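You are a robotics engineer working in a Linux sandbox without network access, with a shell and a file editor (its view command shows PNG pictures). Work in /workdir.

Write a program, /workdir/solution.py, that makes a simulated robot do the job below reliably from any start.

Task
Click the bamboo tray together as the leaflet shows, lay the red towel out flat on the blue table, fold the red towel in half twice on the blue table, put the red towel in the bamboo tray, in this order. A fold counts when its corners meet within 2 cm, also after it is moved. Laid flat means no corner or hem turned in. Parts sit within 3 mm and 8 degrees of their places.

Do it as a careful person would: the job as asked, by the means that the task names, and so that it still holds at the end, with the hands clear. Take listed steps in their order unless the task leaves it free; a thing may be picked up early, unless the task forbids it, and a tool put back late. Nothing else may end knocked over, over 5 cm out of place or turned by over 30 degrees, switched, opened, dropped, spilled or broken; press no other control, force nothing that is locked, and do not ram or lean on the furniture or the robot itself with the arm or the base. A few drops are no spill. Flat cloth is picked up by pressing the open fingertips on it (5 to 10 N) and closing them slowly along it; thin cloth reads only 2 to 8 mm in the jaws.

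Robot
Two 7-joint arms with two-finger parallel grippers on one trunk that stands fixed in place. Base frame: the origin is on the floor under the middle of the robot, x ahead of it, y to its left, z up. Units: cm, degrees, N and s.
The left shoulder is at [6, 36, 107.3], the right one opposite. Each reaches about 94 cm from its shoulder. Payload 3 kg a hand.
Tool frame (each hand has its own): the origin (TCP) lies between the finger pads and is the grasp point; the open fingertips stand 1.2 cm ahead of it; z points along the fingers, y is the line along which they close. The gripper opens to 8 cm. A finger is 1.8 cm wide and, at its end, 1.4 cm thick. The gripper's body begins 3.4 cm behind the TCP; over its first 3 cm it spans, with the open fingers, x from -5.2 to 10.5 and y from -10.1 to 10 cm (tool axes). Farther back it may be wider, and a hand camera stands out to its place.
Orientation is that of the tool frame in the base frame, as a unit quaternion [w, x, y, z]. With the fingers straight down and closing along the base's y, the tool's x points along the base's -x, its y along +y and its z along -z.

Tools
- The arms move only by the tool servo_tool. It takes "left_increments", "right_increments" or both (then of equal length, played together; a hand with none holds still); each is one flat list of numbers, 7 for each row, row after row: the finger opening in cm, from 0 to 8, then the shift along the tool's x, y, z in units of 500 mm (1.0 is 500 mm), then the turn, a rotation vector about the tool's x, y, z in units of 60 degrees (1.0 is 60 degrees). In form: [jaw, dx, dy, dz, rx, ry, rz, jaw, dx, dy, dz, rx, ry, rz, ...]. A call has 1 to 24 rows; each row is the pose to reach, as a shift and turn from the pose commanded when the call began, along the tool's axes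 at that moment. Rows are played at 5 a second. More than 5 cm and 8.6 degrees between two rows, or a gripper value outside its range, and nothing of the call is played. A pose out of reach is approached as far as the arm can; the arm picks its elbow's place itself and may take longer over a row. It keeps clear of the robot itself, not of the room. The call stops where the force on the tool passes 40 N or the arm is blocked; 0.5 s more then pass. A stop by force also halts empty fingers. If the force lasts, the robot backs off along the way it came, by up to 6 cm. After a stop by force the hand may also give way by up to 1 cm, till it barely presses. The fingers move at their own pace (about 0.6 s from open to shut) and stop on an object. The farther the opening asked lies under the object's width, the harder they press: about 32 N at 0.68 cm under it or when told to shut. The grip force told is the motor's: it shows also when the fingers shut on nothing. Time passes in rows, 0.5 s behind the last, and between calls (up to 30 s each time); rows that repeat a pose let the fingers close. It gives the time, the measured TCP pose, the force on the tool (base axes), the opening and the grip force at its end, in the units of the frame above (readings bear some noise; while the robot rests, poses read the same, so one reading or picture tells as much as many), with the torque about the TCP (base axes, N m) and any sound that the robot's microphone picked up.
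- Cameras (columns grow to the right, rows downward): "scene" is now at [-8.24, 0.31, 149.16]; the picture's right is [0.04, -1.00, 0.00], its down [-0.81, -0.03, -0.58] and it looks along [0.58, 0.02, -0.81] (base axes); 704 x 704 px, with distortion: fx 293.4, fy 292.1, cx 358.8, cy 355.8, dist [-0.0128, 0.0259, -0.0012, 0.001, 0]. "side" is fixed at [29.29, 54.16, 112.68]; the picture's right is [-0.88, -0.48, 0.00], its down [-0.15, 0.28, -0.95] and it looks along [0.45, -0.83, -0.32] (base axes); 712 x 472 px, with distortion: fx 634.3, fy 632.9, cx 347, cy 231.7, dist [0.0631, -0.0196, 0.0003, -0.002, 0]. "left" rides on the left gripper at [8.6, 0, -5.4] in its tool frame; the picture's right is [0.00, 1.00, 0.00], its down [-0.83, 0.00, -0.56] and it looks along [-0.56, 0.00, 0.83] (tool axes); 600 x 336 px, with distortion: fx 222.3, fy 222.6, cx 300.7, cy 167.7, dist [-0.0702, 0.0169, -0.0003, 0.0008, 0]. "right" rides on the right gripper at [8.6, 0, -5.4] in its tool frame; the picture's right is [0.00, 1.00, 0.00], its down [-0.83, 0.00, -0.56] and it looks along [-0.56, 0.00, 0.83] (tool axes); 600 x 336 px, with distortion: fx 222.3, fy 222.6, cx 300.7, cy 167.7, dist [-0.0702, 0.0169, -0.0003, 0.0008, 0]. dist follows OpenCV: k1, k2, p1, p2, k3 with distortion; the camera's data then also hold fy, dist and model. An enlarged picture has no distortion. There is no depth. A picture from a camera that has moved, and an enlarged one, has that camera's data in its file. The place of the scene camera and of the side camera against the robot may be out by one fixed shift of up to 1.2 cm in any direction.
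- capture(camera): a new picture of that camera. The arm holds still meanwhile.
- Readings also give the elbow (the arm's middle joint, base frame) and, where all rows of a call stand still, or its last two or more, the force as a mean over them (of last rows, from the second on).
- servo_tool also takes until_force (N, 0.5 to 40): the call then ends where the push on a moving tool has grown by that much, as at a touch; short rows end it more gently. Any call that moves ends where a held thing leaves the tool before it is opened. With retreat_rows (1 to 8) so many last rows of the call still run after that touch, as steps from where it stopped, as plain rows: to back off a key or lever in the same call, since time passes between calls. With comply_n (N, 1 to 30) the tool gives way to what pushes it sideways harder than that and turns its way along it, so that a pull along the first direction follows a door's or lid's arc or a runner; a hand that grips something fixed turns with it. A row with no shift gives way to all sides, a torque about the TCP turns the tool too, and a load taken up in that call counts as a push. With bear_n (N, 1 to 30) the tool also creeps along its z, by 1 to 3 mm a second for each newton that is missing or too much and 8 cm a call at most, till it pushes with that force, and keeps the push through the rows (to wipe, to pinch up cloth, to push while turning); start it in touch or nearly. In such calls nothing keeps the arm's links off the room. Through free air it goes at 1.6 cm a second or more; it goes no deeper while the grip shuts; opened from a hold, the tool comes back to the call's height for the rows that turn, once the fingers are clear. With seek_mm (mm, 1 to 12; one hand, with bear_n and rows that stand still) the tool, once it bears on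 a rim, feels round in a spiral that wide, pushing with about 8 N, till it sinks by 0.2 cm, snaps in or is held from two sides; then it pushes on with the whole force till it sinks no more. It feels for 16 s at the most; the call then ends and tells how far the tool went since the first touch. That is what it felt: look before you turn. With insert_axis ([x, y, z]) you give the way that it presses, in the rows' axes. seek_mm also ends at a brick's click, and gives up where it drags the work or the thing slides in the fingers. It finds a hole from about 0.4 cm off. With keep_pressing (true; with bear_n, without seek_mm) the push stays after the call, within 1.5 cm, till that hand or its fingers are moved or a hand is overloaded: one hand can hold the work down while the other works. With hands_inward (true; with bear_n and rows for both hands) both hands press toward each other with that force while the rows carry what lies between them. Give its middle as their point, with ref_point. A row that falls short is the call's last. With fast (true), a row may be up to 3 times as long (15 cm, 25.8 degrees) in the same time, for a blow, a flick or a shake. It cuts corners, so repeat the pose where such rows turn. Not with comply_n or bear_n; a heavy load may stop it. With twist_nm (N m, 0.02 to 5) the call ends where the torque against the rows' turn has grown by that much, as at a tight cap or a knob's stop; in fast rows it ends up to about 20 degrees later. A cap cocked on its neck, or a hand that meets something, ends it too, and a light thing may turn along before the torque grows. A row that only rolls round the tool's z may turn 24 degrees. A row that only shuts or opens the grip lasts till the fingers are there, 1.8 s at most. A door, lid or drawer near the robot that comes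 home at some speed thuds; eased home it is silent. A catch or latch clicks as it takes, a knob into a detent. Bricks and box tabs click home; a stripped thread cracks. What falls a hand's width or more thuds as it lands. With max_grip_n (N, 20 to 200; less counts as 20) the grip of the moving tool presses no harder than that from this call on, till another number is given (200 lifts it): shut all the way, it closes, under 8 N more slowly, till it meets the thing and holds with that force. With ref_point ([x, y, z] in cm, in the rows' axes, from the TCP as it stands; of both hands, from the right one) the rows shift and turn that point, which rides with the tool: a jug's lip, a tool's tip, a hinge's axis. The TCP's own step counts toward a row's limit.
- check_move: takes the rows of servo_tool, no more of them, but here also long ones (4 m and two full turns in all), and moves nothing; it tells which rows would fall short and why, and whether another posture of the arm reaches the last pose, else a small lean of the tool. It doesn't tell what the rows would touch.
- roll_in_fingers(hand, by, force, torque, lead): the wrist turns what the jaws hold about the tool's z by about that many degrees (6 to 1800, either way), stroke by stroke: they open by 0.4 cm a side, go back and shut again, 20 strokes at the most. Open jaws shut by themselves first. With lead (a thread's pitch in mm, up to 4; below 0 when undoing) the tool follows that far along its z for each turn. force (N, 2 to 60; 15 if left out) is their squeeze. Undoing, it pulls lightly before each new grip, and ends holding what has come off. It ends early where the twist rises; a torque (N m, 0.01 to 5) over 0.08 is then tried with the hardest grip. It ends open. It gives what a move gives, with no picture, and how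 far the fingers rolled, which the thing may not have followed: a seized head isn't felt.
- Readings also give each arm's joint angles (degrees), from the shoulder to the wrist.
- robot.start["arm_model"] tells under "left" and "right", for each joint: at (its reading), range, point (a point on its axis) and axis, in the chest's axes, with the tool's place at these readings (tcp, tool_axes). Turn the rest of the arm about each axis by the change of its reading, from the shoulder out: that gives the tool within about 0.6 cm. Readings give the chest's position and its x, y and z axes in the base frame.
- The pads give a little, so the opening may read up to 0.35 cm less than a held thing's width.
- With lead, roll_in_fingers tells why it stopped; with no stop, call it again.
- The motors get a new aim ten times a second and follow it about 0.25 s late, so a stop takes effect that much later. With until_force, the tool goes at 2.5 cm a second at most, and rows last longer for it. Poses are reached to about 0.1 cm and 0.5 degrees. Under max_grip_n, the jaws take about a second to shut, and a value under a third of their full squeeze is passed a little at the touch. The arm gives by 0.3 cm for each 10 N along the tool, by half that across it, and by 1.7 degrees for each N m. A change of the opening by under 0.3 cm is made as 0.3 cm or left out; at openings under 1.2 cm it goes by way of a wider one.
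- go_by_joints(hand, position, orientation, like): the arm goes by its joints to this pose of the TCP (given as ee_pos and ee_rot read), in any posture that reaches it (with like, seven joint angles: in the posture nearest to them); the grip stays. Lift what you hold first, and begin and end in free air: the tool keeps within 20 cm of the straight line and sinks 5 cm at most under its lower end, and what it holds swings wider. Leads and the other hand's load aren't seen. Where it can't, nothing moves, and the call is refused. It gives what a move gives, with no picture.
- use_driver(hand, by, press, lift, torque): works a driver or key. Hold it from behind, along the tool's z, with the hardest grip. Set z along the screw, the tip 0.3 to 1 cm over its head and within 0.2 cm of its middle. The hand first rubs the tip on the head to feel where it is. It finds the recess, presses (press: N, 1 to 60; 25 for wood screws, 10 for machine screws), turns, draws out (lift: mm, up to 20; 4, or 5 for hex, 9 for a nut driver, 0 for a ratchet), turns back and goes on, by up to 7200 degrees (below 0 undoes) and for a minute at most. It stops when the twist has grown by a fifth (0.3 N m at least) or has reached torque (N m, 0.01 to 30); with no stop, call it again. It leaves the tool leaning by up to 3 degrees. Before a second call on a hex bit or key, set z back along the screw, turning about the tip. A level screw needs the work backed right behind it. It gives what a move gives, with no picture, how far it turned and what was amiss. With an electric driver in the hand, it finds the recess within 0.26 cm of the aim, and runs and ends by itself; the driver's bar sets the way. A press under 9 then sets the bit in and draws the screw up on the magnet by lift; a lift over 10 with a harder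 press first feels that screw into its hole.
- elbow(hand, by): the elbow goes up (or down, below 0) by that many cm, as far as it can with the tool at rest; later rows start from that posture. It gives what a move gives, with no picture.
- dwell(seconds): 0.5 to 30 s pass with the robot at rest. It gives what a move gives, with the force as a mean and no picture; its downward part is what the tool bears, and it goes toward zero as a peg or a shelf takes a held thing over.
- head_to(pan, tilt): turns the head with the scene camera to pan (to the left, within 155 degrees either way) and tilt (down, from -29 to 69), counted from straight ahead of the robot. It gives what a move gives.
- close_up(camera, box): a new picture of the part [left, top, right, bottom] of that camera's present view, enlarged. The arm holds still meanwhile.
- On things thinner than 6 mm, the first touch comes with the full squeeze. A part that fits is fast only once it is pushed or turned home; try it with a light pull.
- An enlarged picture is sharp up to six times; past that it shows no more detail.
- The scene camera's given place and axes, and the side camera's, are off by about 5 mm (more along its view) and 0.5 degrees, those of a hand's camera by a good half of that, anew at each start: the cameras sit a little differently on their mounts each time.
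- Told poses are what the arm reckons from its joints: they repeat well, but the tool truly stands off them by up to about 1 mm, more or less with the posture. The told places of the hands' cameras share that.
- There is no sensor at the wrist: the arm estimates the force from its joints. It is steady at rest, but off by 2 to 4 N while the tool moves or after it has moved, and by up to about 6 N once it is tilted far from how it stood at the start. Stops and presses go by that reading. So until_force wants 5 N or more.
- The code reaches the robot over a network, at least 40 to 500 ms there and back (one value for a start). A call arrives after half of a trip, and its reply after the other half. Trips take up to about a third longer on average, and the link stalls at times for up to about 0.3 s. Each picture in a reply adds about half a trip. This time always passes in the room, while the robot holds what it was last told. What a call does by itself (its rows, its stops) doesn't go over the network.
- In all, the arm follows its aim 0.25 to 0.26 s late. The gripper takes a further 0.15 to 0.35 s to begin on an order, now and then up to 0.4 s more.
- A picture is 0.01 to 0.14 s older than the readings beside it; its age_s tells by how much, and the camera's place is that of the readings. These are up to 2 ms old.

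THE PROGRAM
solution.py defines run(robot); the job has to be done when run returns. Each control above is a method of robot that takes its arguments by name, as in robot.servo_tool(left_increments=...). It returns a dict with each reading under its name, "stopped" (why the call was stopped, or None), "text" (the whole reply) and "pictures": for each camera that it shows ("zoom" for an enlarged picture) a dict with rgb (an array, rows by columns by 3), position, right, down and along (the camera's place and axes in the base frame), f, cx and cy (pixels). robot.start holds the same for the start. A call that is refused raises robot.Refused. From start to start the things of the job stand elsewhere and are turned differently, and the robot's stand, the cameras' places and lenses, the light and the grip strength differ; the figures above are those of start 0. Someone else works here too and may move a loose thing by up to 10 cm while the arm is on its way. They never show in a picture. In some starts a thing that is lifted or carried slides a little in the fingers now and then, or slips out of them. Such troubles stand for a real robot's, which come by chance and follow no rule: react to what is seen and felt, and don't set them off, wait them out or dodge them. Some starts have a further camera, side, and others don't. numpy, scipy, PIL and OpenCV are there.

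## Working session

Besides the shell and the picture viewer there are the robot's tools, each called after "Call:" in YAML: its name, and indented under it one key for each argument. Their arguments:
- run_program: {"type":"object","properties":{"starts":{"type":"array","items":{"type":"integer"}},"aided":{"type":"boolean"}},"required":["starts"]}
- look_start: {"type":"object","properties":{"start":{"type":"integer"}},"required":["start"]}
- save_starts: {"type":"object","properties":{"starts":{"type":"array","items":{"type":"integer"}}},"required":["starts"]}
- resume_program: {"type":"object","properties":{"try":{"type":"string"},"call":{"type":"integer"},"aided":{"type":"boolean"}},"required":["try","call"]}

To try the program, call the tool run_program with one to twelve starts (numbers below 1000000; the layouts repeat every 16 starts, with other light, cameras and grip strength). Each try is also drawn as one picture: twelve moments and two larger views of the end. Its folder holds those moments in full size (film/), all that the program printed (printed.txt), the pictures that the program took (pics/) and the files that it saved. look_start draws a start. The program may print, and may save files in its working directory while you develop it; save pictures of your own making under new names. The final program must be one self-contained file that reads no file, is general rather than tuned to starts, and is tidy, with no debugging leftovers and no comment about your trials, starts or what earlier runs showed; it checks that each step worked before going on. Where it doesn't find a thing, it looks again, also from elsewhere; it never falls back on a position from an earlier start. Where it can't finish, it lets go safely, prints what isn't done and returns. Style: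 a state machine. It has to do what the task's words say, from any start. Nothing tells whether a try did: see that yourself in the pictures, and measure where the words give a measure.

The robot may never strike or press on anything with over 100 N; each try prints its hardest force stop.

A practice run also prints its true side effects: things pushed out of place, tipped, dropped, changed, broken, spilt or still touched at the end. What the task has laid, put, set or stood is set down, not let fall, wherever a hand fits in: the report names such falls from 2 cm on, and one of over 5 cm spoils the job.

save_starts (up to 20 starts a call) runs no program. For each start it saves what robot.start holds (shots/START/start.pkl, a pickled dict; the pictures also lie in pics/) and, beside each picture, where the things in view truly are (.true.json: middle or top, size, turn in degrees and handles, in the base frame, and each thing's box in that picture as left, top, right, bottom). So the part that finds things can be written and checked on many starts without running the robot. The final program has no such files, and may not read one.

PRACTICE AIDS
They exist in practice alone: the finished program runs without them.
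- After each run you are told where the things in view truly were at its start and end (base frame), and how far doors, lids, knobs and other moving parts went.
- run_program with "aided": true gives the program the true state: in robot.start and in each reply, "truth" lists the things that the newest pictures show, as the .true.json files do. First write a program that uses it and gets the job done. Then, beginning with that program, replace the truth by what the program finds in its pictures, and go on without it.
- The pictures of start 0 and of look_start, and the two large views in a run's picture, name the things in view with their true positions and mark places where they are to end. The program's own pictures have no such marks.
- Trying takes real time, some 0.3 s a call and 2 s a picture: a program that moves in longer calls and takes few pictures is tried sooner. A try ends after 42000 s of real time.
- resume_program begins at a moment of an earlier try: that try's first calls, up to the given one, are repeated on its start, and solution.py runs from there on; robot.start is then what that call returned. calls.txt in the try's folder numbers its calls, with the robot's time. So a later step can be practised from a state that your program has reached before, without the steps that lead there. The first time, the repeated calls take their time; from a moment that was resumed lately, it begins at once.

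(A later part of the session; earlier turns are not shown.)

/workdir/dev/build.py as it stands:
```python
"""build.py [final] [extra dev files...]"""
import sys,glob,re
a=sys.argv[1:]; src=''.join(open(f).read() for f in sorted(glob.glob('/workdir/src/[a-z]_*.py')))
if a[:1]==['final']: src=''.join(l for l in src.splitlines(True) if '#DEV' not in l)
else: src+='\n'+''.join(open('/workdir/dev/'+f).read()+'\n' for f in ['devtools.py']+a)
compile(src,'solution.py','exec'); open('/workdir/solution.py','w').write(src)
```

```bash
cd /workdir && cat src/a_geo.py src/f_eyes.py src/g_place.py src/d_find.py
```

```text
"""Click the bamboo tray together, lay the towel flat, fold it twice and put it in the tray.

Lengths are in cm, angles in degrees; a pose is a 4 x 4 matrix in the base frame.
"""
import collections
import itertools
import re

import cv2
import numpy as np
from scipy.optimize import least_squares
from scipy.spatial.transform import Rotation

X, Y, Z = np.eye(3)
HANDS = ("left", "right")
SIDE = {"left": 1, "right": -1}
TOP = 74.0                      # height of the table top
TABLE_SIZE = (72.4, 130.4)       # its blue face
RIM = 2.5                       # height of the tray's rim
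FLOOR = 0.6                     # height of its floor and of its slots' floors
TIP = 1.2                       # the fingertips stand this far ahead of the TCP


class Trouble(Exception):
    """A step did not work out."""


# ---------------------------------------------------------------- geometry

def unit(v):
    return np.asarray(v, float) / np.linalg.norm(v)


def shift(x=0.0, y=0.0, z=0.0):
    pose = np.eye(4)
    pose[:3, 3] = x, y, z
    return pose


def turn(axis, degrees):
    pose = np.eye(4)
    pose[:3, :3] = Rotation.from_rotvec(unit(axis) * degrees, degrees=True).as_matrix()
    return pose


def motion(six):
    """The pose for a shift and a rotation vector."""
    pose = shift(*six[:3])
    pose[:3, :3] = Rotation.from_rotvec(np.radians(six[3:])).as_matrix()
    return pose


def difference(a, b):
    """Shift and rotation vector that lead from pose a to pose b, in the axes of a."""
    step = inverse(a) @ b
    return np.r_[step[:3, 3], Rotation.from_matrix(step[:3, :3]).as_rotvec(degrees=True)]


def apart(a, b):
    """Distance and angle between two poses."""
    return np.linalg.norm(difference(a, b).reshape(2, 3), axis=1)


def inverse(pose):
    return np.linalg.inv(pose)


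def carry(pose, points):
    return np.asarray(points, float) @ pose[:3, :3].T + pose[:3, 3]


def spot(pose):
    return pose[:3, 3].copy()


def placed(pose, point):
    """The same orientation at another point."""
    return shift(*(np.asarray(point) - spot(pose))) @ pose


def bearing(v):
    return np.degrees(np.arctan2(v[1], v[0]))


def toward(degrees):
    return turn(Z, degrees)[:3, 0]


def wrap(degrees, middle=0.0, period=360.0):
    return (degrees - middle + period / 2) % period + middle - period / 2


def grid(*axes):
    return np.stack(np.meshgrid(*axes, indexing="ij"), -1).reshape(-1, len(axes))


# ---------------------------------------------------------------- cameras

class Eyes:
    """Takes pictures and keeps what is learnt about each camera: its mounting error and the table's tint."""

    def __init__(self, robot, arms):
        self.robot, self.arms = robot, arms
        self.error = {camera: np.zeros(6) for camera in ("scene", *HANDS)}
        self.tint, self.full = {}, dict(robot.start["pictures"])

    def aim_head(self, pan, tilt):
        self.robot.head_to(pan=pan, tilt=tilt)
        self.full["scene"] = self.robot.capture(camera="scene")["pictures"]["scene"]

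    def take(self, camera, corners=None):
        height, width = self.full[camera]["rgb"].shape[:2]
        corners = np.clip([0, 0, width, height] if corners is None else corners, 0, [width, height] * 2)
        reply = self.robot.close_up(camera=camera, box=[int(value) for value in corners])
        view = View(reply["pictures"]["zoom"], self.error[camera], self.tint.get(camera))
        self.tint[camera] = view.tint
        keep(self, camera, view, reply)  #DEV
        return view

    def scene(self, x, y):
        """The scene camera's view of a stretch of the table."""
        uv = View(self.full["scene"], self.error["scene"], np.zeros(2)).project(grid(x, y, (TOP, TOP + 6)))
        return self.take("scene", np.r_[uv.min(0), uv.max(0)])

    def hand(self, hand):
        self.arms.reading = self.robot.dwell(seconds=0.5)
        return self.take(hand, (70, 0, 530, 258))


def looking_at(point, distance, heading, lean):
    """The pose of a hand whose camera has a point in the middle of its picture."""
    pose = hand_at((0, 0, 0), heading, lean)
    return placed(pose, np.asarray(point) - carry(pose, np.array([8.6, 0, -5.4]) + distance * np.array([-0.37, 0, 0.93])))


# ---------------------------------------------------------------- the workplace

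# The leaflet's steps: the part and where it sits in the tray's frame.
SITES = [("board", shift(15.4, 0, FLOOR) @ turn(Z, 90)),
         ("block", shift(-15.4, 0, FLOOR) @ turn(Z, 90)),
         ("rail", shift(0, 11.7, RIM)),
         ("rail", shift(0, -11.7, RIM))]
SURE = 1.0                      # score of a thing that is seen well
HALF_TURN = turn(Z, 180)


class Workplace:
    """What is known of the table and the things on it, and the states that find them."""

    def __init__(self, robot):
        self.arms = Arms(robot)
        self.eyes = Eyes(robot, self.arms)
        self.table = self.leaflet = self.tray = None
        self.seated = []            # indices of the sites that are done
        self.loose = []             # (kind, pose) of the parts on the table, the next one first
        self.held = None            # pose of the held part in the frame of the right tool

    @property
    def front(self):
        return self.table[0, 3]

    def seated_parts(self):
        return [(SHAPES[SITES[k][0]], self.tray @ SITES[k][1]) for k in self.seated]

    def surroundings(self, loose):
        return [(BEHIND_LEAFLET, self.leaflet)] + [(SHAPES[kind], pose) for kind, pose in loose]

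    def own_hand(self):
        return Shape(fingers(self.arms.width("right")), pitch=2), self.arms.pose("right")

    def look_round(self):
        """Find the table, the leaflet and the tray with the scene camera."""
        self.arms.park(jaw=8.0)
        for pan, tilt in ((0, 42), (-12, 46), (8, 38)):
            self.eyes.aim_head(pan, tilt)
            view = self.eyes.scene((26, 118), (-84, 74))
            self.table, table_score = find_table(view)
            self.leaflet, _ = find_leaflet(view, self.table)
            self.tray, tray_score = find_tray(view, self.table)
            log("table", table_score, spot(self.table), "tray", tray_score)  #DEV
            if table_score > 0.5 and tray_score > SURE:
                return self.calibrate
        raise Trouble("the table and the tray are not in sight")

    def tray_in(self, view, hidden_by=()):
        """The tray's pose in a view, near its last one or as far off as someone may have moved it."""
        found = [search(view, TRAY, [self.tray @ turn(Z, yaw) for yaw in np.linspace(-1.5 * reach, 1.5 * reach, count)],
                        cells((-reach, reach + 0.1), (-reach, reach + 0.1), step), view.colour("tray"), step, 1, hidden_by)
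                 for reach, count, step in ((2, 5, 0.25), (12, 13, 0.6))]
        pose, score = max(found, key=lambda item: item[1])
        log("  tray in view", view.n, score, difference(self.tray, pose)[[0, 1, 5]], versus(view, "tray", pose))  #DEV
        if score < SURE:
            raise Trouble("the tray is not where it was")
        return pose

    def follow_tray(self):
        """Check with the scene camera whether the tray still stands where it did."""
        x, y, _ = spot(self.tray)
        pose = self.tray_in(self.eyes.scene((x - 30, x + 30), (y - 30, y + 30)), self.seated_parts())
        if np.any(apart(pose, self.tray) > [0.8, 2]):
            self.tray = pose

    def calibrate(self):
        """Learn the mounting errors of the right hand's camera and the scene camera from the tray."""
        views, middle = [], np.minimum(spot(self.tray), [66, 99, 99])
        for distance, heading, lean, aside in ((40, 180, -10, (0, 4)), (28, 100, -15, (0, 0)),
                                               (28, 260, 10, (0, 0)), (20, 320, 0, (-8, 0))):
            self.arms.travel({"right": looking_at(middle + [*aside, RIM], distance, heading, lean)})
            views.append((self.eyes.hand("right"), [self.own_hand()]))
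        self.tray = self.tray_in(*views[0])
        numbers, shares = fit(lambda n: [(view, view.told @ motion(n[:6]), TRAY, slid(self.tray, n[6:]), hidden)
                                         for view, hidden in views],
                              np.array([0.3, 0.3, 0.5, 0.35, 0.35, 0.35, 1, 1, 2]), (16, 10, 6, 4, 2.5, 1.5))
        log("calibrated", numbers[:6], np.array(shares), versus(views[0][0], "tray", slid(self.tray, numbers[6:])))  #DEV
        if min(shares) < 0.5:
            return self.look_round
        self.eyes.error["right"], self.tray = numbers[:6], slid(self.tray, numbers[6:])
        self.arms.park(["right"])
        view = self.eyes.scene((26, 118), (-84, 74))
        numbers, shares = fit(lambda n: [(view, view.told @ motion(n[:6]), shape, pose, ()) for shape, pose in
                                         ((TRAY, self.tray), (TABLE, slid(self.table, n[6:])))],
                              np.array([0.9, 0.9, 0.9, 0.5, 0.5, 0.5, 2, 2, 0.2]), (9, 6, 4, 2.5, 1.5))
        log("scene", numbers[:6], np.array(shares), spot(slid(self.table, numbers[6:])))  #DEV
        if shares[0] < 0.5:
            return self.look_round
        self.eyes.error["scene"], self.table = numbers[:6], slid(self.table, numbers[6:])
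        view.camera = view.told @ motion(numbers[:6])
        self.leaflet, _ = find_leaflet(view, self.table)
        self.calibrated = True
        return self.carry_on

    def way_is_clear(self, goal):
        way = np.r_[spot(goal)[:2] - spot(self.tray)[:2], wrap(bearing(goal[:3, 0]) - bearing(self.tray[:3, 0]))]
        others = self.surroundings(self.loose)
        least = min(1.5, gap(TRAY, self.tray, others) - 0.1)
        return all(gap(TRAY, slid(self.tray, way * share), others) > least for share in np.linspace(0.1, 1, 10))

    def slide_tray(self, goal):
        """Take the tray by a side (its rail, once that is on) and slide it to a pose."""
        arms = self.arms
        grips = [shift(*spot(SITES[k][1])) @ hand_at((0, 0, 3.0 if k in self.seated else -0.2), heading)
                 for k in (2, 3) for heading in (0, 180)]
        swing = wrap(bearing(goal[:3, 0]) - bearing(self.tray[:3, 0]))
        others = self.surroundings(self.loose)

        def cost(grip):
            wound = abs(winding("right", goal @ grip) - winding("right", self.tray @ grip) - swing) > 120
            return 9 * wound + sum(strain("right", tray @ grip) + max(0, 1 - gap(hand_shape(4), tray @ grip, others))
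                                   for tray in (self.tray, goal))

        grip = min(grips, key=cost)
        arms.travel({"right": raised(self.tray @ grip, 14)}, jaw=4.5)
        self.tray = self.tray_in(self.eyes.hand("right"), [self.own_hand(), *self.seated_parts()])
        arms.move("right", raised(self.tray @ grip, 3))
        if not arms.move("right", self.tray @ grip, step=1.5, until_force=10):
            raise Trouble("the hand does not get down to the tray")
        arms.grip(["right"], 0)
        if abs(arms.width("right") - 1.4) > 0.35:
            raise Trouble("the tray is not in the fingers")
        way = np.r_[spot(goal)[:2] - spot(self.tray)[:2], wrap(bearing(goal[:3, 0]) - bearing(self.tray[:3, 0]))]
        arms.move("right", *(slid(self.tray, way * share) @ grip for share in np.linspace(0.1, 1, 10)), step=2)
        self.tray = slid(self.tray, way)
        arms.grip(["right"], 4.5)
        arms.rise(["right"], 14)
        self.tray = self.tray_in(self.eyes.hand("right"), [self.own_hand(), *self.seated_parts()])


# ---------------------------------------------------------------- finding things

def cells(x, y, step, height=0.0):
    return grid(np.arange(*x, step), np.arange(*y, step), [height])


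def on_table(table, points, margin=0.0):
    local = carry(inverse(table), points)
    return (np.abs(local[..., 0] - TABLE_SIZE[0] / 2) < TABLE_SIZE[0] / 2 - margin) & (
        np.abs(local[..., 1]) < TABLE_SIZE[1] / 2 - margin)


def patches(view, wanted, height, step, join=1):
    """Connected patches of a mask on the level plane at a height, as points, largest first."""
    xs, ys = np.arange(15, 120, step), np.arange(-90, 90, step)
    points = grid(xs, ys, [height]).reshape(len(xs), len(ys), 3)
    mask = wanted(points, view.project(points)).astype(np.uint8)
    count, labels = cv2.connectedComponents(cv2.morphologyEx(mask, cv2.MORPH_CLOSE, disc(join)))
    return sorted((points[labels == k] for k in range(1, count)), key=len, reverse=True)


def find_table(view):
    """The table's pose: its origin is the middle of its front edge."""
    return search(view, TABLE, [shift(0, 0, TOP)], cells((20, 60), (-35, 35), 0.7), view.colour("table"), 0.7)


def find_leaflet(view, table):
    poses = [table @ turn(Z, yaw) for yaw in np.arange(-24, 25, 3.0)]
    return search(view, LEAFLET, poses, cells((28, 62), (-42, 42), 1.0), view.colour("paper"), 1.0)


def find_tray(view, table):
    colour = view.colour("tray")
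    found = patches(view, lambda p, uv: (sample(colour, uv) > 0.5) & on_table(table, p, 2.5), TOP + RIM / 2, 0.5)
    if not found:
        return None, 0.0
    (x, y), _, yaw = cv2.minAreaRect(found[0][:, :2].astype(np.float32))
    poses = [shift(x, y, TOP) @ turn(Z, yaw + quarter + extra) for quarter in range(0, 360, 90) for extra in (-3, 0, 3)]
    return search(view, TRAY, poses, cells((-4, 4.1), (-4, 4.1), 0.5), colour, 0.5, count=2)


def resting(kind, lying, yaw, floor=TOP):
    """The pose of a part whose middle is over the base origin, standing or lying on its side."""
    shape = SHAPES[kind]
    height = shape.high[1] if lying else shape.middle[2]
    return shift(0, 0, floor + height) @ turn(Z, yaw) @ turn(X, (94 if kind == "rail" else 90) * lying) @ shift(*-shape.middle)


def middle_of(kind, pose):
    return carry(pose, SHAPES[kind].middle)


def is_lying(pose):
    return pose[2, 2] < 0.7


def covered(view, things, margin):
    """A mask of the pixels that known things (shape, pose) take up, with a margin in pixels."""
    mask = np.zeros(view.light.shape, np.uint8)
    for shape, pose in things:
        for prism in shape.prisms:
            corners = view.project(carry(pose, prism.corners))
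            cv2.fillConvexPoly(mask, cv2.convexHull(np.rint(np.clip(corners, -9999, 9999)).astype(np.int32)), 1)
    return cv2.dilate(mask, disc(margin)) > 0


def towel_mask(view, scale):
    """The red of the towel and the cream lines in it, but not dark things that lie on it."""
    red = cv2.morphologyEx((view.colour("towel") > 0.5).astype(np.uint8), cv2.MORPH_OPEN, disc(1))
    around = blur(view.light * red, 2 * scale) / (blur(red.astype(np.float32), 2 * scale) + 1e-6)
    lines = (view.light > around + 0.1) | (view.colour("towel") > 0.2)
    return (cv2.morphologyEx(red, cv2.MORPH_CLOSE, disc(1.2 * scale)) > 0) & lines


def in_tray(tray, points, margin=0.0):
    local = carry(inverse(tray), points)
    return (np.abs(local[..., 0]) < 14.4 - margin) & (np.abs(local[..., 1]) < 11 - margin)


def part_colour(view, kind, point, floor):
    """Where a view has the colour of a part; in the tray, that is whatever differs from the bamboo."""
    if floor < TOP + FLOOR / 2:
        return view.colour(kind, view.scale(point))
    around = view.project(point + cells((-8, 8), (-8, 8), 0.5))
    red, light = (image - np.median(sample(image, around)) for image in (view.red, view.light))
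    return ramp(2 * np.abs(red) + np.maximum(-light, 0), 0.2, 0.4)


def find_part(view, kind, middle, floor, region, others):
    """The likeliest pose of a kind of part in a region of a floor, and its score; others are known things."""
    scale = view.scale(middle)
    unexplained = ~covered(view, others, 3)
    free = unexplained & ~towel_mask(view, scale)
    colour = part_colour(view, kind, middle, floor) * free
    edges = blur(np.abs(view.grain(1)) * free, 0.6 * scale)
    hint = (blur(colour, 1) > 0.5) & (edges > 0.06)
    if kind == "block":
        hint |= (edges > 0.15) & free & (view.colour("table") > 0.5)
    found = [(None, 0.0)]
    for lying in (False, True):
        poses = [resting(kind, lying, yaw, floor) for yaw in range(0, 360 if lying else 180, 5)]
        for patch in patches(view, lambda points, uv: sample(hint, uv) & region(points),
                             middle_of(kind, poses[0])[2], 0.45, 3)[:5]:
            if len(patch) > 15:
                found.append(search(view, SHAPES[kind], poses, patch * [1, 1, 0], colour, 0.45, 3, (), unexplained))
    return max(found, key=lambda item: item[1])


def widest_four(hull):
    """The four points of a convex ring that span the largest area: near left, near right, far right, far left."""
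    lever = np.cross(hull[None, :, None] - hull[:, None, None], hull[None, None] - hull[:, None, None])[..., 2]
    a, c = np.unravel_index(np.ptp(lever, axis=2).argmax(), lever.shape[:2])
    four = hull[[a, lever[a, c].argmin(), c, lever[a, c].argmax()]]
    return max((np.roll(four, k, 0) for k in range(4)),
               key=lambda ring: sum(corner @ toward(135 + 90 * k) for k, corner in enumerate(ring)))


class Outline:
    """The towel as it shows from above: its area, its four outermost corners in turn and how it fills them."""

    def __init__(self, view, table, height=TOP, step=0.25):
        xs, ys = np.arange(table[0, 3] - 12, table[0, 3] + 72, step), np.arange(-85, 85, step)
        points = grid(xs, ys, [height]).reshape(len(xs), len(ys), 3)
        uv = view.project(points).astype(np.float32)
        red, blue = (cv2.remap(view.colour(name).astype(np.float32), uv, None, cv2.INTER_LINEAR) > 0.5
                     for name in ("towel", "table"))
        red = cv2.morphologyEx(red.astype(np.uint8), cv2.MORPH_OPEN, disc(1))
        hem = (cv2.dilate(red, disc(1.3 / step)) > 0) & ~blue & on_table(table, points, 0.4)
        mask = cv2.morphologyEx(red | hem, cv2.MORPH_CLOSE, disc(0.8 / step))
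        rims, _ = cv2.findContours(mask, cv2.RETR_EXTERNAL, cv2.CHAIN_APPROX_NONE)
        rim = max(rims, key=cv2.contourArea, default=None)
        if rim is None or cv2.contourArea(rim) * step ** 2 < 60:
            raise Trouble("the towel is not in sight")
        self.cloth = points[cv2.drawContours(0 * mask, [rim], 0, 1, -1) > 0]
        self.rim = points[rim[:, 0, 1], rim[:, 0, 0]]
        self.area = len(self.cloth) * step ** 2
        self.corners = widest_four(self.rim[cv2.convexHull(rim, returnPoints=False)[:, 0]])
        self.sides = np.linalg.norm(np.roll(self.corners, -1, 0) - self.corners, axis=1)
        self.first = int(self.sides[1::2].sum() > self.sides[::2].sum())        # the first long side
        within = np.linalg.norm(self.cloth - self.corners[:, None], axis=2) < 7
        self.flaws = np.abs(within.sum(1) * step ** 2 - 43)
        self.dent = -Prism(self.corners - Z * 50, Z * 100).distance(self.rim).min()

    def square_corner(self, k):
        """A corner of an outline that lies square to the table, from the two edges that meet in it."""
        near = self.rim[np.linalg.norm(self.rim - self.corners[k], axis=1) < 6]
        outward = toward(135 + 90 * k).round() + Z
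        return np.sort(near * outward, 0)[-len(near) // 3:].mean(0) * outward
```

```bash
cd /workdir && cat src/h_assembly.py; cat dev/dry.py dev/ids.py dev/x2.py
```

```text
# ---------------------------------------------------------------- putting the tray together

def top_grip(kind, along=0.0):
    """The tool in the frame of a standing part that it holds from above."""
    return hand_at((along, 0, SHAPES[kind].high[2] - 0.5), 0)


class Assembly(Workplace):
    """The states that click the parts into the tray. The right hand does the work, the left helps."""

    @property
    def kind(self):
        """The part of the leaflet's next step."""
        return next(kind for k, (kind, _) in enumerate(SITES) if k not in self.seated)

    def parts_in(self, view, inside):
        """The loose parts that a view shows on the table, or inside the tray, as (score, kind, pose)."""
        def on_open_table(points):
            local = carry(inverse(self.leaflet), points)
            return on_table(self.table, points, 0.5) & ((local[..., 0] < -1) | (np.abs(local[..., 1]) > 25))

        if inside:
            kinds, known = [self.kind], self.seated_parts()
            where = spot(self.tray), TOP + FLOOR, lambda points: in_tray(self.tray, points)
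        else:
            kinds = sorted((kind for k, (kind, _) in enumerate(SITES) if k not in self.seated), key="block".__eq__)
            known = self.seated_parts() + [(TRAY, self.tray)]
            where = spot(self.table) + 30 * X, TOP, on_open_table
        found = []
        for kind in kinds:
            pose, score = find_part(view, kind, *where, known)
            if score > 0.6 and (kind == self.kind or score < 1): log("  seen", view.n, kind, score, *(() if pose is None else (spot(pose), is_lying(pose), versus(view, kind, pose))))  #DEV
            if score > 0.7:
                red = sample(view.colour("towel"), view.project(carry(pose, SHAPES[kind].core))).mean()
                if red > 0.03: log("  red", red)  #DEV
                found.append((score * (red < 0.12), kind, pose))
                known = known + [(SHAPES[kind], pose)]
        return found

    def looks_for_parts(self):
        """Ever wider looks for the parts; each gives what it shows and the score that ends the search."""
        (x, y, _), front, middle = spot(self.tray), self.front, self.table[1, 3]
        yield self.parts_in(self.eyes.scene((front, front + 48), (middle - 36, middle + 26)), False), SURE
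        yield self.parts_in(self.eyes.scene((x - 20, x + 20), (y - 20, y + 20)), True), SURE
        for aside in (-36, 36):
            yield self.parts_in(self.eyes.scene((front, front + 60), (middle + aside - 32, middle + aside + 32)), False), 1.1
        for heading in (270, 200) if self.kind != "rail" else ():
            self.arms.travel({"right": looking_at((front + 26, middle - 6, TOP), 38, heading, 0)})
            yield self.parts_in(self.eyes.hand("right"), False), 1.15

    def find_parts(self):
        """Find the next part; if it shows nowhere, the towel may lie on it."""
        self.arms.park(jaw=8.0)
        self.follow_tray()
        seen, best = [], 0
        for found, enough in self.looks_for_parts():
            seen = sorted(seen + found, key=lambda item: (item[1] != self.kind, -item[0]))
            best = max([score for score, kind, _ in seen if kind == self.kind], default=0)
            if best > enough:
                break
        self.loose = []
        for _, kind, pose in seen:
            if all(np.linalg.norm(middle_of(kind, pose) - middle_of(*other)) > 2.5 for other in self.loose):
                self.loose.append((kind, pose))
        return self.draw_tray_near if best > (SURE if self.kind == "rail" else 0.8) else self.draw_towel_aside

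    def draw_tray_near(self):
        """Slide the tray toward the robot if its far side is out of easy reach."""
        def effort(tray):
            return max(min(strain("right", tray @ site @ flip @ top_grip(kind)) for flip in (np.eye(4), HALF_TURN))
                       for k, (kind, site) in enumerate(SITES) if k not in self.seated)

        log("  effort", effort(self.tray))  #DEV
        if effort(self.tray) > 0.05 and not in_tray(self.tray, spot(self.loose[0][1])):
            options = [(3 * effort(tray) + 0.02 * np.linalg.norm(way), tray)
                       for way in cells((-20, 0), (-6, 7), 2.0) for tray in [shift(*way) @ self.tray]
                       if on_table(self.table, carry(tray, TRAY_BODY.corners), 1).all()]
            for cost, tray in sorted(options, key=lambda item: item[0]):
                if cost < 3 * effort(self.tray) and self.way_is_clear(tray):
                    log("  slide", spot(self.tray), spot(tray), effort(tray))  #DEV
                    self.slide_tray(tray)
                    break
        return self.pick

    def plan_grasp(self, pose, lift=0.0):
        """The best way to take the next part: the tool's pose, the opening, and the part's pose in the tool."""
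        kind, lying = self.kind, is_lying(pose)
        others = self.surroundings(self.loose[1:]) + [(TRAY_WALLS, self.tray)] + self.seated_parts()
        shape, middle, heading = SHAPES[kind], middle_of(kind, pose), bearing(pose[:3, 0])
        opening = {"rail": 3.6, "board": 7.2, "block": 6.2}[kind] if lying else 3.6
        height = middle[2] - shape.high[1] + TIP + 0.15 + lift if lying else pose[2, 3] + shape.high[2] - 0.5
        tilts = (0, 8, -8, 16, -16, 24, -24, 32, -32) if not lying else (0, 8, -8) if kind == "rail" else (0,)
        hand, options = hand_shape(opening), []
        for flip, along, lean, tilt in itertools.product((0, 180), (0, 1.2, -1.2, 2.4, -2.4), (0, 10, -10, 20, -20), tilts):
            if lying and (along < 0 or lean < 0):
                continue
            corner = 0.9 * abs(np.sin(np.radians(lean))) + lying * (opening / 2 + 1.4) * abs(np.sin(np.radians(tilt)))
            square = hand_at((*middle[:2], height + corner), heading + flip) @ shift(along, 0, 0)
            tool = square @ turn(X, tilt) @ turn(Y, -lean)
            cost = strain("right", tool) + abs(along) / shape.high[0] + abs(lean) / 50 + abs(tilt) / (30 - 20 * lying)
            options.append((cost + abs(winding("right", tool)) / 2000, tool, inverse(square @ turn(Y, -lean)) @ pose))
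        best = (np.inf, None, None)
        for cost, tool, held in sorted(options, key=lambda item: item[0]):
            if cost >= best[0]:
                break
            room = min(gap(hand, tool, others), carry(tool, hand.prisms[0].corners)[:, 2].min() - TOP)
            cost += 2 * max(0, 1.2 - room) + 5 * max(0, 0.3 - room)
            if cost < best[0]:
                best = (cost, tool, held)
                self.dev = (cost, room)  #DEV
        log("  grasp", np.array(self.dev), spot(best[1]), slant(best[1]), winding("right", best[1]))  #DEV
        return best[1], opening, best[2]

    def pick(self):
        """Look at the next part from close by, take it and lift it."""
        arms, kind, pose = self.arms, self.kind, self.loose[0][1]
        tool, opening, _ = self.plan_grasp(pose)
        aside = tool[:3, 1] * np.sign(tool[:3, 1] @ (shoulder("right") - spot(tool))) * [1, 1, 0]
        arms.travel({"right": shift(*(4.5 * aside + 9 * Z)) @ tool}, jaw=opening)
        view = self.eyes.hand("right")
        hidden = [self.own_hand()] + [(SHAPES[other], at) for other, at in self.loose[1:]]
        floor = TOP + FLOOR * in_tray(self.tray, spot(pose))
        colour = part_colour(view, kind, spot(pose), floor)
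        pose, score = search(view, SHAPES[kind], [slid(pose, (0, 0, yaw)) for yaw in range(-12, 13, 3)],
                             cells((-2, 2.1), (-2, 2.1), 0.25), colour, 0.25, 2, hidden)
        log("  close", view.n, score, difference(self.loose[0][1], pose)[[0, 1, 5]], versus(view, kind, pose))  #DEV
        if score < SURE:
            near = spot(self.loose[0][1])
            other, merit = find_part(view, kind, near, floor, lambda points: np.linalg.norm(points - near, axis=-1) < 18,
                                     hidden + self.seated_parts() + [(TRAY, self.tray)] * (floor == TOP))
            log("  anew", merit, *(() if other is None else (spot(other), is_lying(other), versus(view, kind, other))))  #DEV
            if merit > max(SURE, score + 0.2):
                self.loose[0] = kind, other
                return self.pick
            if score < 0.75:
                return self.find_parts
        around = view.project(middle_of(kind, pose) + cells((-5, 5), (-5, 5), 0.5, -0.6))
        tool, opening, held = self.plan_grasp(pose, 0.35 * (sample(view.colour("towel"), around).mean() > 0.03))
        above = tool @ shift(0, 0, -5)
        arms.travel({"right": above}, height=above[2, 3] + 4, step=4.5)
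        if not arms.move("right", tool, step=1.5, until_force=10):
            raise Trouble(f"the fingers do not get down round the {kind}")
        arms.grip(["right"], 0)
        across = {"rail": 1.0}.get(kind, SHAPES[kind].high[2]) if is_lying(pose) else 1.3
        log("  gripped", arms.width("right"), arms.reading["right_finger_force"], arms.force("right"))  #DEV
        if abs(arms.width("right") - across) > 0.35:
            arms.grip(["right"], opening)
            raise Trouble(f"the {kind} is not squarely in the fingers")
        self.held = held
        arms.move("right", raised(tool, 1.5), raised(shift(*(aside * 1.5)) @ tool, 9), step=3)
        self.check_hold()
        return self.stand_up if is_lying(pose) else self.align

    def check_hold(self):
        if self.arms.width("right") < 0.6:
            raise Trouble(f"the {self.kind} has slipped out of the fingers")

    def stand_up(self):
        """Turn a lying part upright: the left hand takes its end and rolls it, the right takes it anew."""
        arms, kind = self.arms, self.kind
        shape = SHAPES[kind]
        way = np.sign(self.held[0, 0])                       # the part's x along the tool's x, or against it
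        level = hand_at((self.front + 15, -6, TOP + 17), -75)
        flat = motion(np.r_[0, 0, 0, 0, np.degrees(np.arcsin(way * self.held[2, 0])), 0])
        arms.travel({"right": level @ flat}, step=4.5)
        part = arms.pose("right") @ self.held @ (np.eye(4) if way > 0 else HALF_TURN)
        reach = shape.high[0] - 1.1
        hold = shift(-reach, 0, 2.7 if kind == "rail" else shape.middle[2]) @ turn(Y, 90) @ HALF_TURN
        roll = -90 * np.sign(part[:3, 2] @ np.cross(level[:3, 0], Z))
        lying = part @ shift(*shape.middle) @ turn(X, -4 * np.sign(part[2, 1]) * (kind == "rail")) @ shift(*-shape.middle)
        left = lying @ hold
        ready = turn(left[:3, 2], roll) @ left
        ready = placed(ready, spot(left) - 12 * left[:3, 2])
        arms.travel({"left": hand_at(spot(ready) + [0, 12, 8], 180)}, jaw=4.5)
        if not (arms.move("left", ready, step=9) and arms.move("left", left @ shift(0, 0, -5), step=9)
                and arms.move("left", left, step=2.5, rest=1)):
            raise Trouble("the left hand does not reach the part")
        arms.grip(["left"], 0)
        log("  left holds", arms.width("left"), arms.force("left"), arms.force("right"))  #DEV
        if abs(arms.width("left") - 1.3) > 0.35:
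            raise Trouble(f"the left hand has missed the {kind}")
        arms.grip(["right"], 8.0)
        self.held = None
        upright = placed(ready, spot(left))
        right = upright @ inverse(hold) @ top_grip(kind, max(0, 4.5 - reach))
        arms.move("right", raised(right, 4))
        arms.move("left", upright, step=9, rest=1)
        arms.move("right", right, jaw=4.0, step=1.5, rest=1)
        arms.grip(["right"], 0)
        log("  right holds", arms.width("right"), arms.force("left"), arms.force("right"))  #DEV
        if abs(arms.width("right") - 1.3) > 0.35:
            raise Trouble(f"the right hand has missed the {kind}")
        self.held = inverse(arms.pose("right")) @ arms.pose("left") @ inverse(hold)
        arms.grip(["left"], 4.5)
        arms.move("left", upright @ shift(0, 0, -10), hand_at(spot(ready) + [0, 12, 8], 180), step=9)
        return self.align

    def held_in(self, view):
        """The held part's pose in the tool as the hand's camera shows it; it may have slid in the fingers."""
        tool, hidden, fits = self.arms.pose("right"), [self.own_hand()], []
        for along, pitch in itertools.product((0, 0.3, -0.3, 0.9, -0.9), (0, 8, -8)):
            def held(n):
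                return motion([along + n[0], n[1], n[2], 0, pitch + n[3], 0]) @ self.held

            numbers, (share,) = fit(lambda n: [(view, view.camera, SHAPES[self.kind], tool @ held(n), hidden)],
                                    np.array([0.5, 0.1, 0.4, 3] if pitch else [0.5, 0.1, 0.1, 0.25]), (14, 6, 3, 2))
            fits.append((share - 0.02 * abs(along) - 0.12 * bool(pitch), held(numbers)))
        share, held = max(fits, key=lambda item: item[0])
        log("  held", view.n, share, difference(np.eye(4), held @ inverse(self.held))[[0, 1, 2, 4]], "before", versus(view, self.kind, tool @ self.held), "after", versus(view, self.kind, tool @ held))  #DEV
        pickle.dump((view.n, self.kind, self.held, self.tray), open("held.pkl", "ab"))  #DEV
        if share < 0.4:
            raise Trouble(f"the {self.kind} sits askew in the fingers")
        return held

    def align(self):
        """Carry the held part to its place, and see from high and from low how the tray and the part stand."""
        arms, kind = self.arms, self.kind

        def cost(item):
            tool = self.tray @ item[1] @ inverse(self.held)
            crowded = max(0, 1 - gap(hand_shape(2), tool, self.surroundings(self.loose[1:])))
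            unwinding = abs(winding("right", tool) - winding("right", arms.pose("right")))
            return strain("right", tool) + 3 * crowded + unwinding / 900

        def look(aside, height):
            inward = unit((spot(self.tray) - spot(self.tray @ site)) * [1, 1, 0])
            goal = placed(self.tray @ site, spot(self.tray @ site) * [1, 1, 0] + aside * inward + (TOP + RIM + height) * Z)
            arms.travel({"right": goal @ inverse(self.held)}, height=TOP + 13, step=4.5)
            self.check_hold()
            return self.eyes.hand("right")

        def hidden():
            return [self.own_hand(), (SHAPES[kind], arms.pose("right") @ self.held), *self.seated_parts()]

        self.site = min(((k, site @ flip) for k, (other, site) in enumerate(SITES) for flip in (np.eye(4), HALF_TURN)
                         if other == kind and k not in self.seated), key=cost)
        site = self.site[1]
        self.tray = self.tray_in(look(10, 12), hidden())
        view = look(4, 3.5)
        self.held = self.held_in(view)
        numbers, (share,) = fit(lambda n: [(view, view.camera, TRAY_WITH_PINS, slid(self.tray, n), hidden())],
                                np.array([0.2, 0.2, 0.5]), (6, 4, 2.5, 2))
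        self.tray = slid(self.tray, numbers)
        log("  low", share, numbers, versus(view, "tray", self.tray))  #DEV
        return self.insert if share > 0.4 else self.align

    def enter_slot(self, site):
        """Dip one corner into the slot, bring it up against its side and its end, and swing the rest in after it."""
        arms, length, grip = self.arms, SHAPES[self.kind].high[0], inverse(self.held)
        end = np.sign(grip[0, 3] + 0.5 * grip[0, 0])
        side = np.sign(site[:3, 1] @ (shoulder("right") - spot(site)))

        def dipped(depth, back, aside, roll, rise=0.8):
            """The tool's pose with the leading corner that deep and that far from its place."""
            corner = np.array([end * length, side * 0.6, 0])
            return (site @ shift(*(corner + [-end * back, -side * aside, RIM - FLOOR - depth]))
                    @ turn(Y, end * np.degrees(rise / length)) @ turn(X, -side * roll) @ shift(*-corner) @ grip)

        arms.move("right", dipped(-1.5, 0.7, 0.3, 10), dipped(-0.4, 0.7, 0.3, 10), step=2, rest=2)
        arms.move("right", dipped(0.27, 0.7, 0.3, 10), dipped(0.3, 0.7, 0.3, 10), dipped(0.42, 0.7, -0.2, 10),
                  *(dipped(0.7 - roll / 40, 0.7, -0.15, roll) for roll in (8, 6, 4, 2, 0)),
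                  dipped(0.7, -0.2, -0.05, 0), step=0.17)
        log("  slid", difference(dipped(0.7, -0.2, -0.05, 0), arms.pose("right")), arms.force("right"))  #DEV
        arms.move("right", *(dipped(0.7, max(-0.5, 0.6 * rise - 0.68), -0.05, 0, rise) for rise in np.linspace(0.7, 0, 8)),
                  dipped(1.6, -0.45, -0.05, 0, 0), step=0.2, until_force=12)
        log("  swung", difference(dipped(1.6, -0.1, -0.05, 0, 0), arms.pose("right")), arms.force("right"))  #DEV
        arms.play({"right": [(0, arms.pose("right"))] * 5}, bear_n=12)

    def enter_pins(self, site):
        """Lower the rail's feet onto the pins, feeling round if they land on top, and press till it clicks."""
        arms, home, clicks = self.arms, site @ inverse(self.held), self.arms.clicks
        arms.move("right", raised(home, 2.5), raised(home, 1.5), step=2, rest=2)
        arms.move("right", raised(home, 0.55), step=0.2, until_force=5)
        log("  eased", difference(home, arms.pose("right")), arms.force("right"))  #DEV
        if arms.pose("right")[2, 3] > home[2, 3] + 0.68:
            arms.play({"right": [(0, arms.pose("right"))] * 3}, bear_n=10, seek_mm=3, insert_axis=(-home[2, :3]).tolist())
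            log("  sought", difference(home, arms.pose("right")), arms.force("right"), extra(arms.reading))  #DEV
        for force in (12, 22, 30):
            if arms.clicks == clicks and arms.pose("right")[2, 3] < home[2, 3] + 0.75:
                arms.play({"right": [(0, arms.pose("right"))] * 6}, bear_n=force)
                log("  pressed", force, difference(home, arms.pose("right")), arms.force("right"))  #DEV
        if arms.clicks == clicks and arms.pose("right")[2, 3] < home[2, 3] + 0.4:
            arms.move("right", raised(arms.pose("right"), -1.6), step=0.08)
            log("  forced", difference(home, arms.pose("right")), arms.force("right"))  #DEV
        if arms.clicks == clicks:
            raise Trouble("the rail has not clicked home")

    def insert(self):
        """Put the held part in, check that it is home and let go of it."""
        arms, kind = self.arms, self.kind
        index, site = self.site[0], self.tray @ self.site[1]
        if kind == "rail":
            self.enter_pins(site)
        else:
            self.enter_slot(site)
            log("  home", difference(site @ inverse(self.held), arms.pose("right")), arms.force("right"))  #DEV
            if abs(difference(site, arms.pose("right") @ self.held)[2]) > 0.35:
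                raise Trouble(f"the {kind} has not gone down into its slot")
        arms.grip(["right"], 4.0)
        self.held = None
        self.seated.append(index)
        arms.rise(["right"], 8)
        view = self.eyes.hand("right")  #DEV
        log("  seated", view.n, versus(view, kind, site), versus(view, "tray", self.tray))  #DEV
        return self.carry_on

    def put_part_down(self):
        """Set a part that a hand still holds down in the tray, or under the left hand on the table."""
        arms = self.arms
        holding = [hand for hand in HANDS if arms.jaw[hand] == 0 and arms.width(hand) > 0.6]
        if "right" in holding and self.held is not None:
            if arms.pose("left")[2, 2] > -0.5:
                arms.grip(["left"], 5.0)
                arms.move("left", arms.pose("left") @ shift(0, 0, -12))
            arms.move("right", raised(arms.pose("right"), 4), step=1)
            if arms.width("right") > 0.6 and arms.reading["stopped"] is None:
                heading = wrap(bearing(self.tray[:3, 0]), 200, 180)
                arms.travel({"right": hand_at(spot(self.tray) + 9 * Z, heading)}, height=TOP + 14, step=4.5)
            holding = ["right"]
        for hand in holding[::-1]:
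            arms.move(hand, placed(arms.pose(hand), [*spot(arms.pose(hand))[:2], TOP + 1.5]), step=0.5, until_force=6)
            arms.grip([hand], min(8.0, arms.width(hand) + 2.5))
            arms.move(hand, arms.pose(hand) @ shift(0, 0, -6), step=2)
        self.held = None
"""dry run of the towel states with an ideal robot and drawn outlines"""
import sys,os,subprocess
subprocess.run(['python3','/workdir/dev/build.py','x1.py']); os.chdir('/tmp')
exec(open('/workdir/solution.py').read())
QUIET=len(sys.argv)>1
def log(*a):
    if not QUIET: print(*['%.2f'%x if isinstance(x,(float,np.floating)) else x for x in a])
def note(*a): pass
V.peeks=False
class Fake:
    class Refused(Exception): pass
    def __init__(s):
        s.P={h:hand_at((35,50*SIDE[h],108),180) for h in HANDS}; s.w={h:8 for h in HANDS}; s.t=0; s.start=s.read(); s.worst={}
    def read(s):
        r={'t':s.t,'stopped':None,'text':'','pictures':{}}
        for h in HANDS:
            r.update({h+'_ee_pos':spot(s.P[h]),h+'_ee_rot':np.roll(Rotation.from_matrix(s.P[h][:3,:3]).as_quat(),1),h+'_gripper_width':s.w[h] or .25,h+'_wrist_force':[0,0,0],h+'_elbow':[0,35*SIDE[h],130],h+'_joint angles':np.array([27,-42,0,155,0,67,26])*[SIDE[h],1,1,1,1,1,SIDE[h]]})
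        return r
    def servo_tool(s,**k):
        for h in HANDS:
            if h+'_increments' not in k: continue
            rows=np.reshape(k[h+'_increments'],(-1,7)); assert len(rows)<=24; P0=prev=s.P[h]
            for row in rows:
                P=P0@motion(row[1:]*np.repeat([50,60],3)); assert np.all(apart(prev,P)<np.array([5,8.6])*(3 if k.get('fast') else 1)),apart(prev,P); prev=P
                st=strain(h,P); low=carry(P,hand_shape(row[0]).prisms[0].corners)
                key=(STATE[0],h)
                if st>s.worst.get(key,(.3,))[0]: s.worst[key]=(round(st,1),spot(P).round(),round(winding(h,P)))
                g=gap(HAND,P,[(TOPBOX,shift(job.front,0,TOP))]) if P[2,3]<TOP+10 else 9
                if g<.5: print('   BODY',STATE[0],h,round(g,1),spot(P))
            s.P[h]=P; s.w[h]=rows[-1,0]
        s.t+=len(rows)*.2+.9
        if 'until_force' in k and STATE[0]=='spread':
            m=(spot(s.P['left'])+spot(s.P['right']))/2
            for h in HANDS: s.P[h]=placed(s.P[h],m+SIDE[h]*20*Y)
        return s.read()
    def go_by_joints(s,hand,position,orientation,like=None):
        P=shift(*position); P[:3,:3]=Rotation.from_quat(np.roll(orientation,-1)).as_matrix(); s.P[hand]=P; return s.read()
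HAND=Shape([box((-5.2,10.5),(-10.1,10.1),(-6.4,-3.4))],pitch=1); TOPBOX=Shape([box((0,70),(-60,60),(-2,0))],pitch=6)
class FV:
    n=0; truth=[]
    def __init__(s,poly): s.m=cv2.fillPoly(np.zeros((1200,1600),np.float32),[np.rint(s.project(np.array(poly))).astype(np.int32)],1)
    def project(s,p): return np.stack([800-p[...,1]*8,1100-p[...,0]*8],-1)
    def colour(s,n): return s.m if n=='towel' else 1-s.m
def rect(x,y,dx,dy,yaw=0): return carry(shift(x,y,TOP)@turn(Z,yaw),[(-dx/2,dy/2,0),(-dx/2,-dy/2,0),(dx/2,-dy/2,0),(dx/2,dy/2,0)])
STATE=['']
for front,cy,first,lay in ((45.3,-15,'flat','A'),(30.3,-5,'turned','A'),(40.3,5,'heap','A'),(40.3,-15,'heap','B'),(35.3,0,'heap','B'),(45.3,-5,'heap','B'),(45.3,-5,'turned','B')):
    print('#####',front,cy,first,lay); V.lay=lay
    robot=Fake(); job=Job(robot); job.table=shift(front,cy,TOP); job.seated=[0,1,2,3]; job.calibrated=True; job.tray=shift(front+14.5,job.middle-32.5,TOP)@turn(Z,90); m=job.middle
    poly=[{'flat':rect(front+23,cy+25,35.4,49.9,4),'turned':rect(front+23,cy+33,35.4,49.9,26),'heap':rect(front+24,cy+20,20,19)}[first]]
    job.eyes.scene=lambda x,y: FV(poly[0]); job.eyes.hand=lambda h: FV(poly[0]); job.follow_tray=lambda: None; job.slide_tray=lambda g: setattr(job,'tray',g)
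    state=job.judge_towel; n=0
    while state and n<30:
        STATE[0]=name=state.__name__; n+=1
        if name!='judge_towel': print('==',name,round(robot.t))
        if name=='fold_again': poly[0]=rect(front+18,m,30,25)
        state=state()
        if name=='spread': poly[0]=rect(front+20,m+5,34,49.9)
        if name in('smooth','drag'): poly[0]=rect(front+20,m+5,35.4,49.9)
        if name=='fold': poly[0]=rect(front+20.3,m,35.4,25,2)
        if name=='fold_again': poly[0]=rect(front+11.5,m,17.7,25)
        if name=='draw_to_edge': poly[0]=rect(front-1.9+17.7/job.folds,m,35.4/job.folds,25)
    print(round(robot.t),robot.worst)
IDS={3: [52.14, 11.83, 106.92, 51.14, -28.52, 106.15], 84: [59.77, 14.09, 105.53, 50.34, -33.45, 106.83], 56: [48.09, 6.69, 97.99, 44.99, -30.75, 98.8], 64: [40.86, 3.89, 105.21, 50.04, -48.56, 104.17], 162: [52.38, 17.93, 106.57, 59.23, -29.99, 106.21], 23: [50.35, 12.06, 98.19, 45.53, -26.04, 101.59], 8: [40.82, 4.62, 108.58, 49.24, -38.14, 102.53], 5: [61.43, 19.81, 97.98, 57.39, -30.55, 102.47], 17: [63.0, 18.38, 105.91, 58.84, -36.3, 99.23], 132: [49.51, 14.62, 98.86, 46.7, -29.75, 107.97], 98: [47.59, 19.86, 103.73, 56.55, -33.55, 101.33], 26: [58.35, 10.97, 103.43, 49.48, -41.31, 100.87], 27: [63.61, 20.79, 108.61, 50.39, -20.95, 101.66], 21: [53.79, 10.68, 106.39, 56.72, -26.14, 101.24], 9: [50.24, 17.37, 100.84, 53.42, -28.39, 100.68], 48: [61.09, 10.41, 108.78, 39.28, -39.8, 104.82], 2: [63.7, 19.47, 98.36, 58.87, -36.9, 97.89], 68: [63.56, 15.09, 103.1, 55.09, -31.92, 101.92], 11: [49.54, 13.65, 101.04, 48.84, -29.74, 105.27], 25: [63.02, 24.04, 98.95, 58.02, -25.95, 103.16], 13: [58.08, 20.94, 99.36, 52.55, -22.95, 108.19], 6: [56.68, 13.37, 106.63, 57.71, -31.66, 108.48], 180: [55.69, 17.06, 104.32, 51.7, -29.95, 102.86], 14: [63.39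, 20.85, 98.6, 54.36, -30.77, 102.73], 19: [65.7, 18.6, 108.29, 50.18, -27.6, 99.6], 80: [65.95, 3.12, 98.8, 41.15, -34.55, 102.21], 130: [58.77, 20.45, 105.3, 52.86, -22.36, 102.36], 29: [58.61, 21.59, 105.75, 50.05, -27.21, 98.21], 100: [48.97, 15.89, 102.06, 57.66, -38.42, 106.9], 30: [58.24, 12.16, 102.76, 42.68, -31.65, 105.11], 72: [58.63, 11.25, 106.72, 42.05, -35.17, 106.44], 24: [62.23, 10.74, 102.48, 47.05, -43.3, 102.86], 36: [58.0, 16.63, 105.15, 50.39, -34.41, 99.6], 164: [54.09, 13.25, 101.84, 56.32, -33.47, 105.82], 178: [50.46, 19.91, 101.86, 48.43, -24.14, 97.88], 148: [63.06, 21.76, 103.55, 54.49, -28.29, 102.32], 52: [64.89, 25.22, 100.71, 55.5, -35.11, 101.92], 66: [65.81, 18.56, 106.98, 56.22, -27.36, 105.51], 7: [57.97, 13.51, 104.64, 57.0, -34.09, 99.11], 0: [48.0, 6.73, 101.44, 41.08, -40.36, 107.73], 116: [58.51, 16.05, 101.14, 46.33, -28.17, 106.65], 31: [40.88, 3.7, 106.77, 38.49, -38.63, 102.04], 22: [62.44, 11.04, 99.06, 45.67, -35.02, 104.8], 20: [60.65, 24.84, 102.76, 45.73, -24.98, 104.91], 146: [65.08, 24.36, 106.43, 49.32, -21.26, 98.7], 10: [52.85, 13.99, 100.06, 52.44, -35.53, 108.37], 18: [51.13, 15.49, 103.74, 55.62, -24.39, 108.21], 15: [63.25, 4.31, 100.13, 50.38, -39.26, 99.38], 32: [65.44, 3.78, 104.83, 38.77, -37.99, 101.69], 88: [48.32, 4.07, 97.95, 40.14, -33.71, 105.89], 12: [49.89, 12.76, 103.68, 52.65, -29.17, 100.62], 16: [61.29, 3.69, 99.98, 46.87, -36.74, 99.95], 50: [58.09, 21.81, 107.78, 46.98, -22.76, 103.03], 114: [64.49, 14.63, 102.2, 53.71, -28.09, 102.47], 4: [55.64, 13.78, 106.06, 54.29, -23.32, 103.89], 40: [40.68, 5.95, 107.23, 37.45, -36.07, 102.65], 1: [48.16, 5.95, 103.86, 46.78, -35.17, 98.47], 28: [63.73, 26.91, 104.01, 55.29, -30.6, 106.26], 82: [59.01, 16.23, 100.2, 52.97, -27.23, 104.24], 34: [49.2, 14.88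, 101.66, 48.5, -21.42, 98.81]}
def start_id(robot):
    v=np.array(list(robot.start["left_ee_pos"])+list(robot.start["right_ee_pos"]))
    return min(IDS,key=lambda k:np.abs(v-IDS[k]).sum())
def run(robot):
    import time
    t=time.time(); i=start_id(robot)
    job=Job(robot); job.seated=[0,1,2,3]
    Laundry.middle=property(lambda s:0.73*s.front-21+9)
    job.clear_table=job.judge_towel; job.bring_tray=lambda y: 1/0
    try: job.work()
    except Exception as e: log(traceback.format_exc()[-700:])
    log('END real',time.time()-t,'cpu',time.process_time())
```

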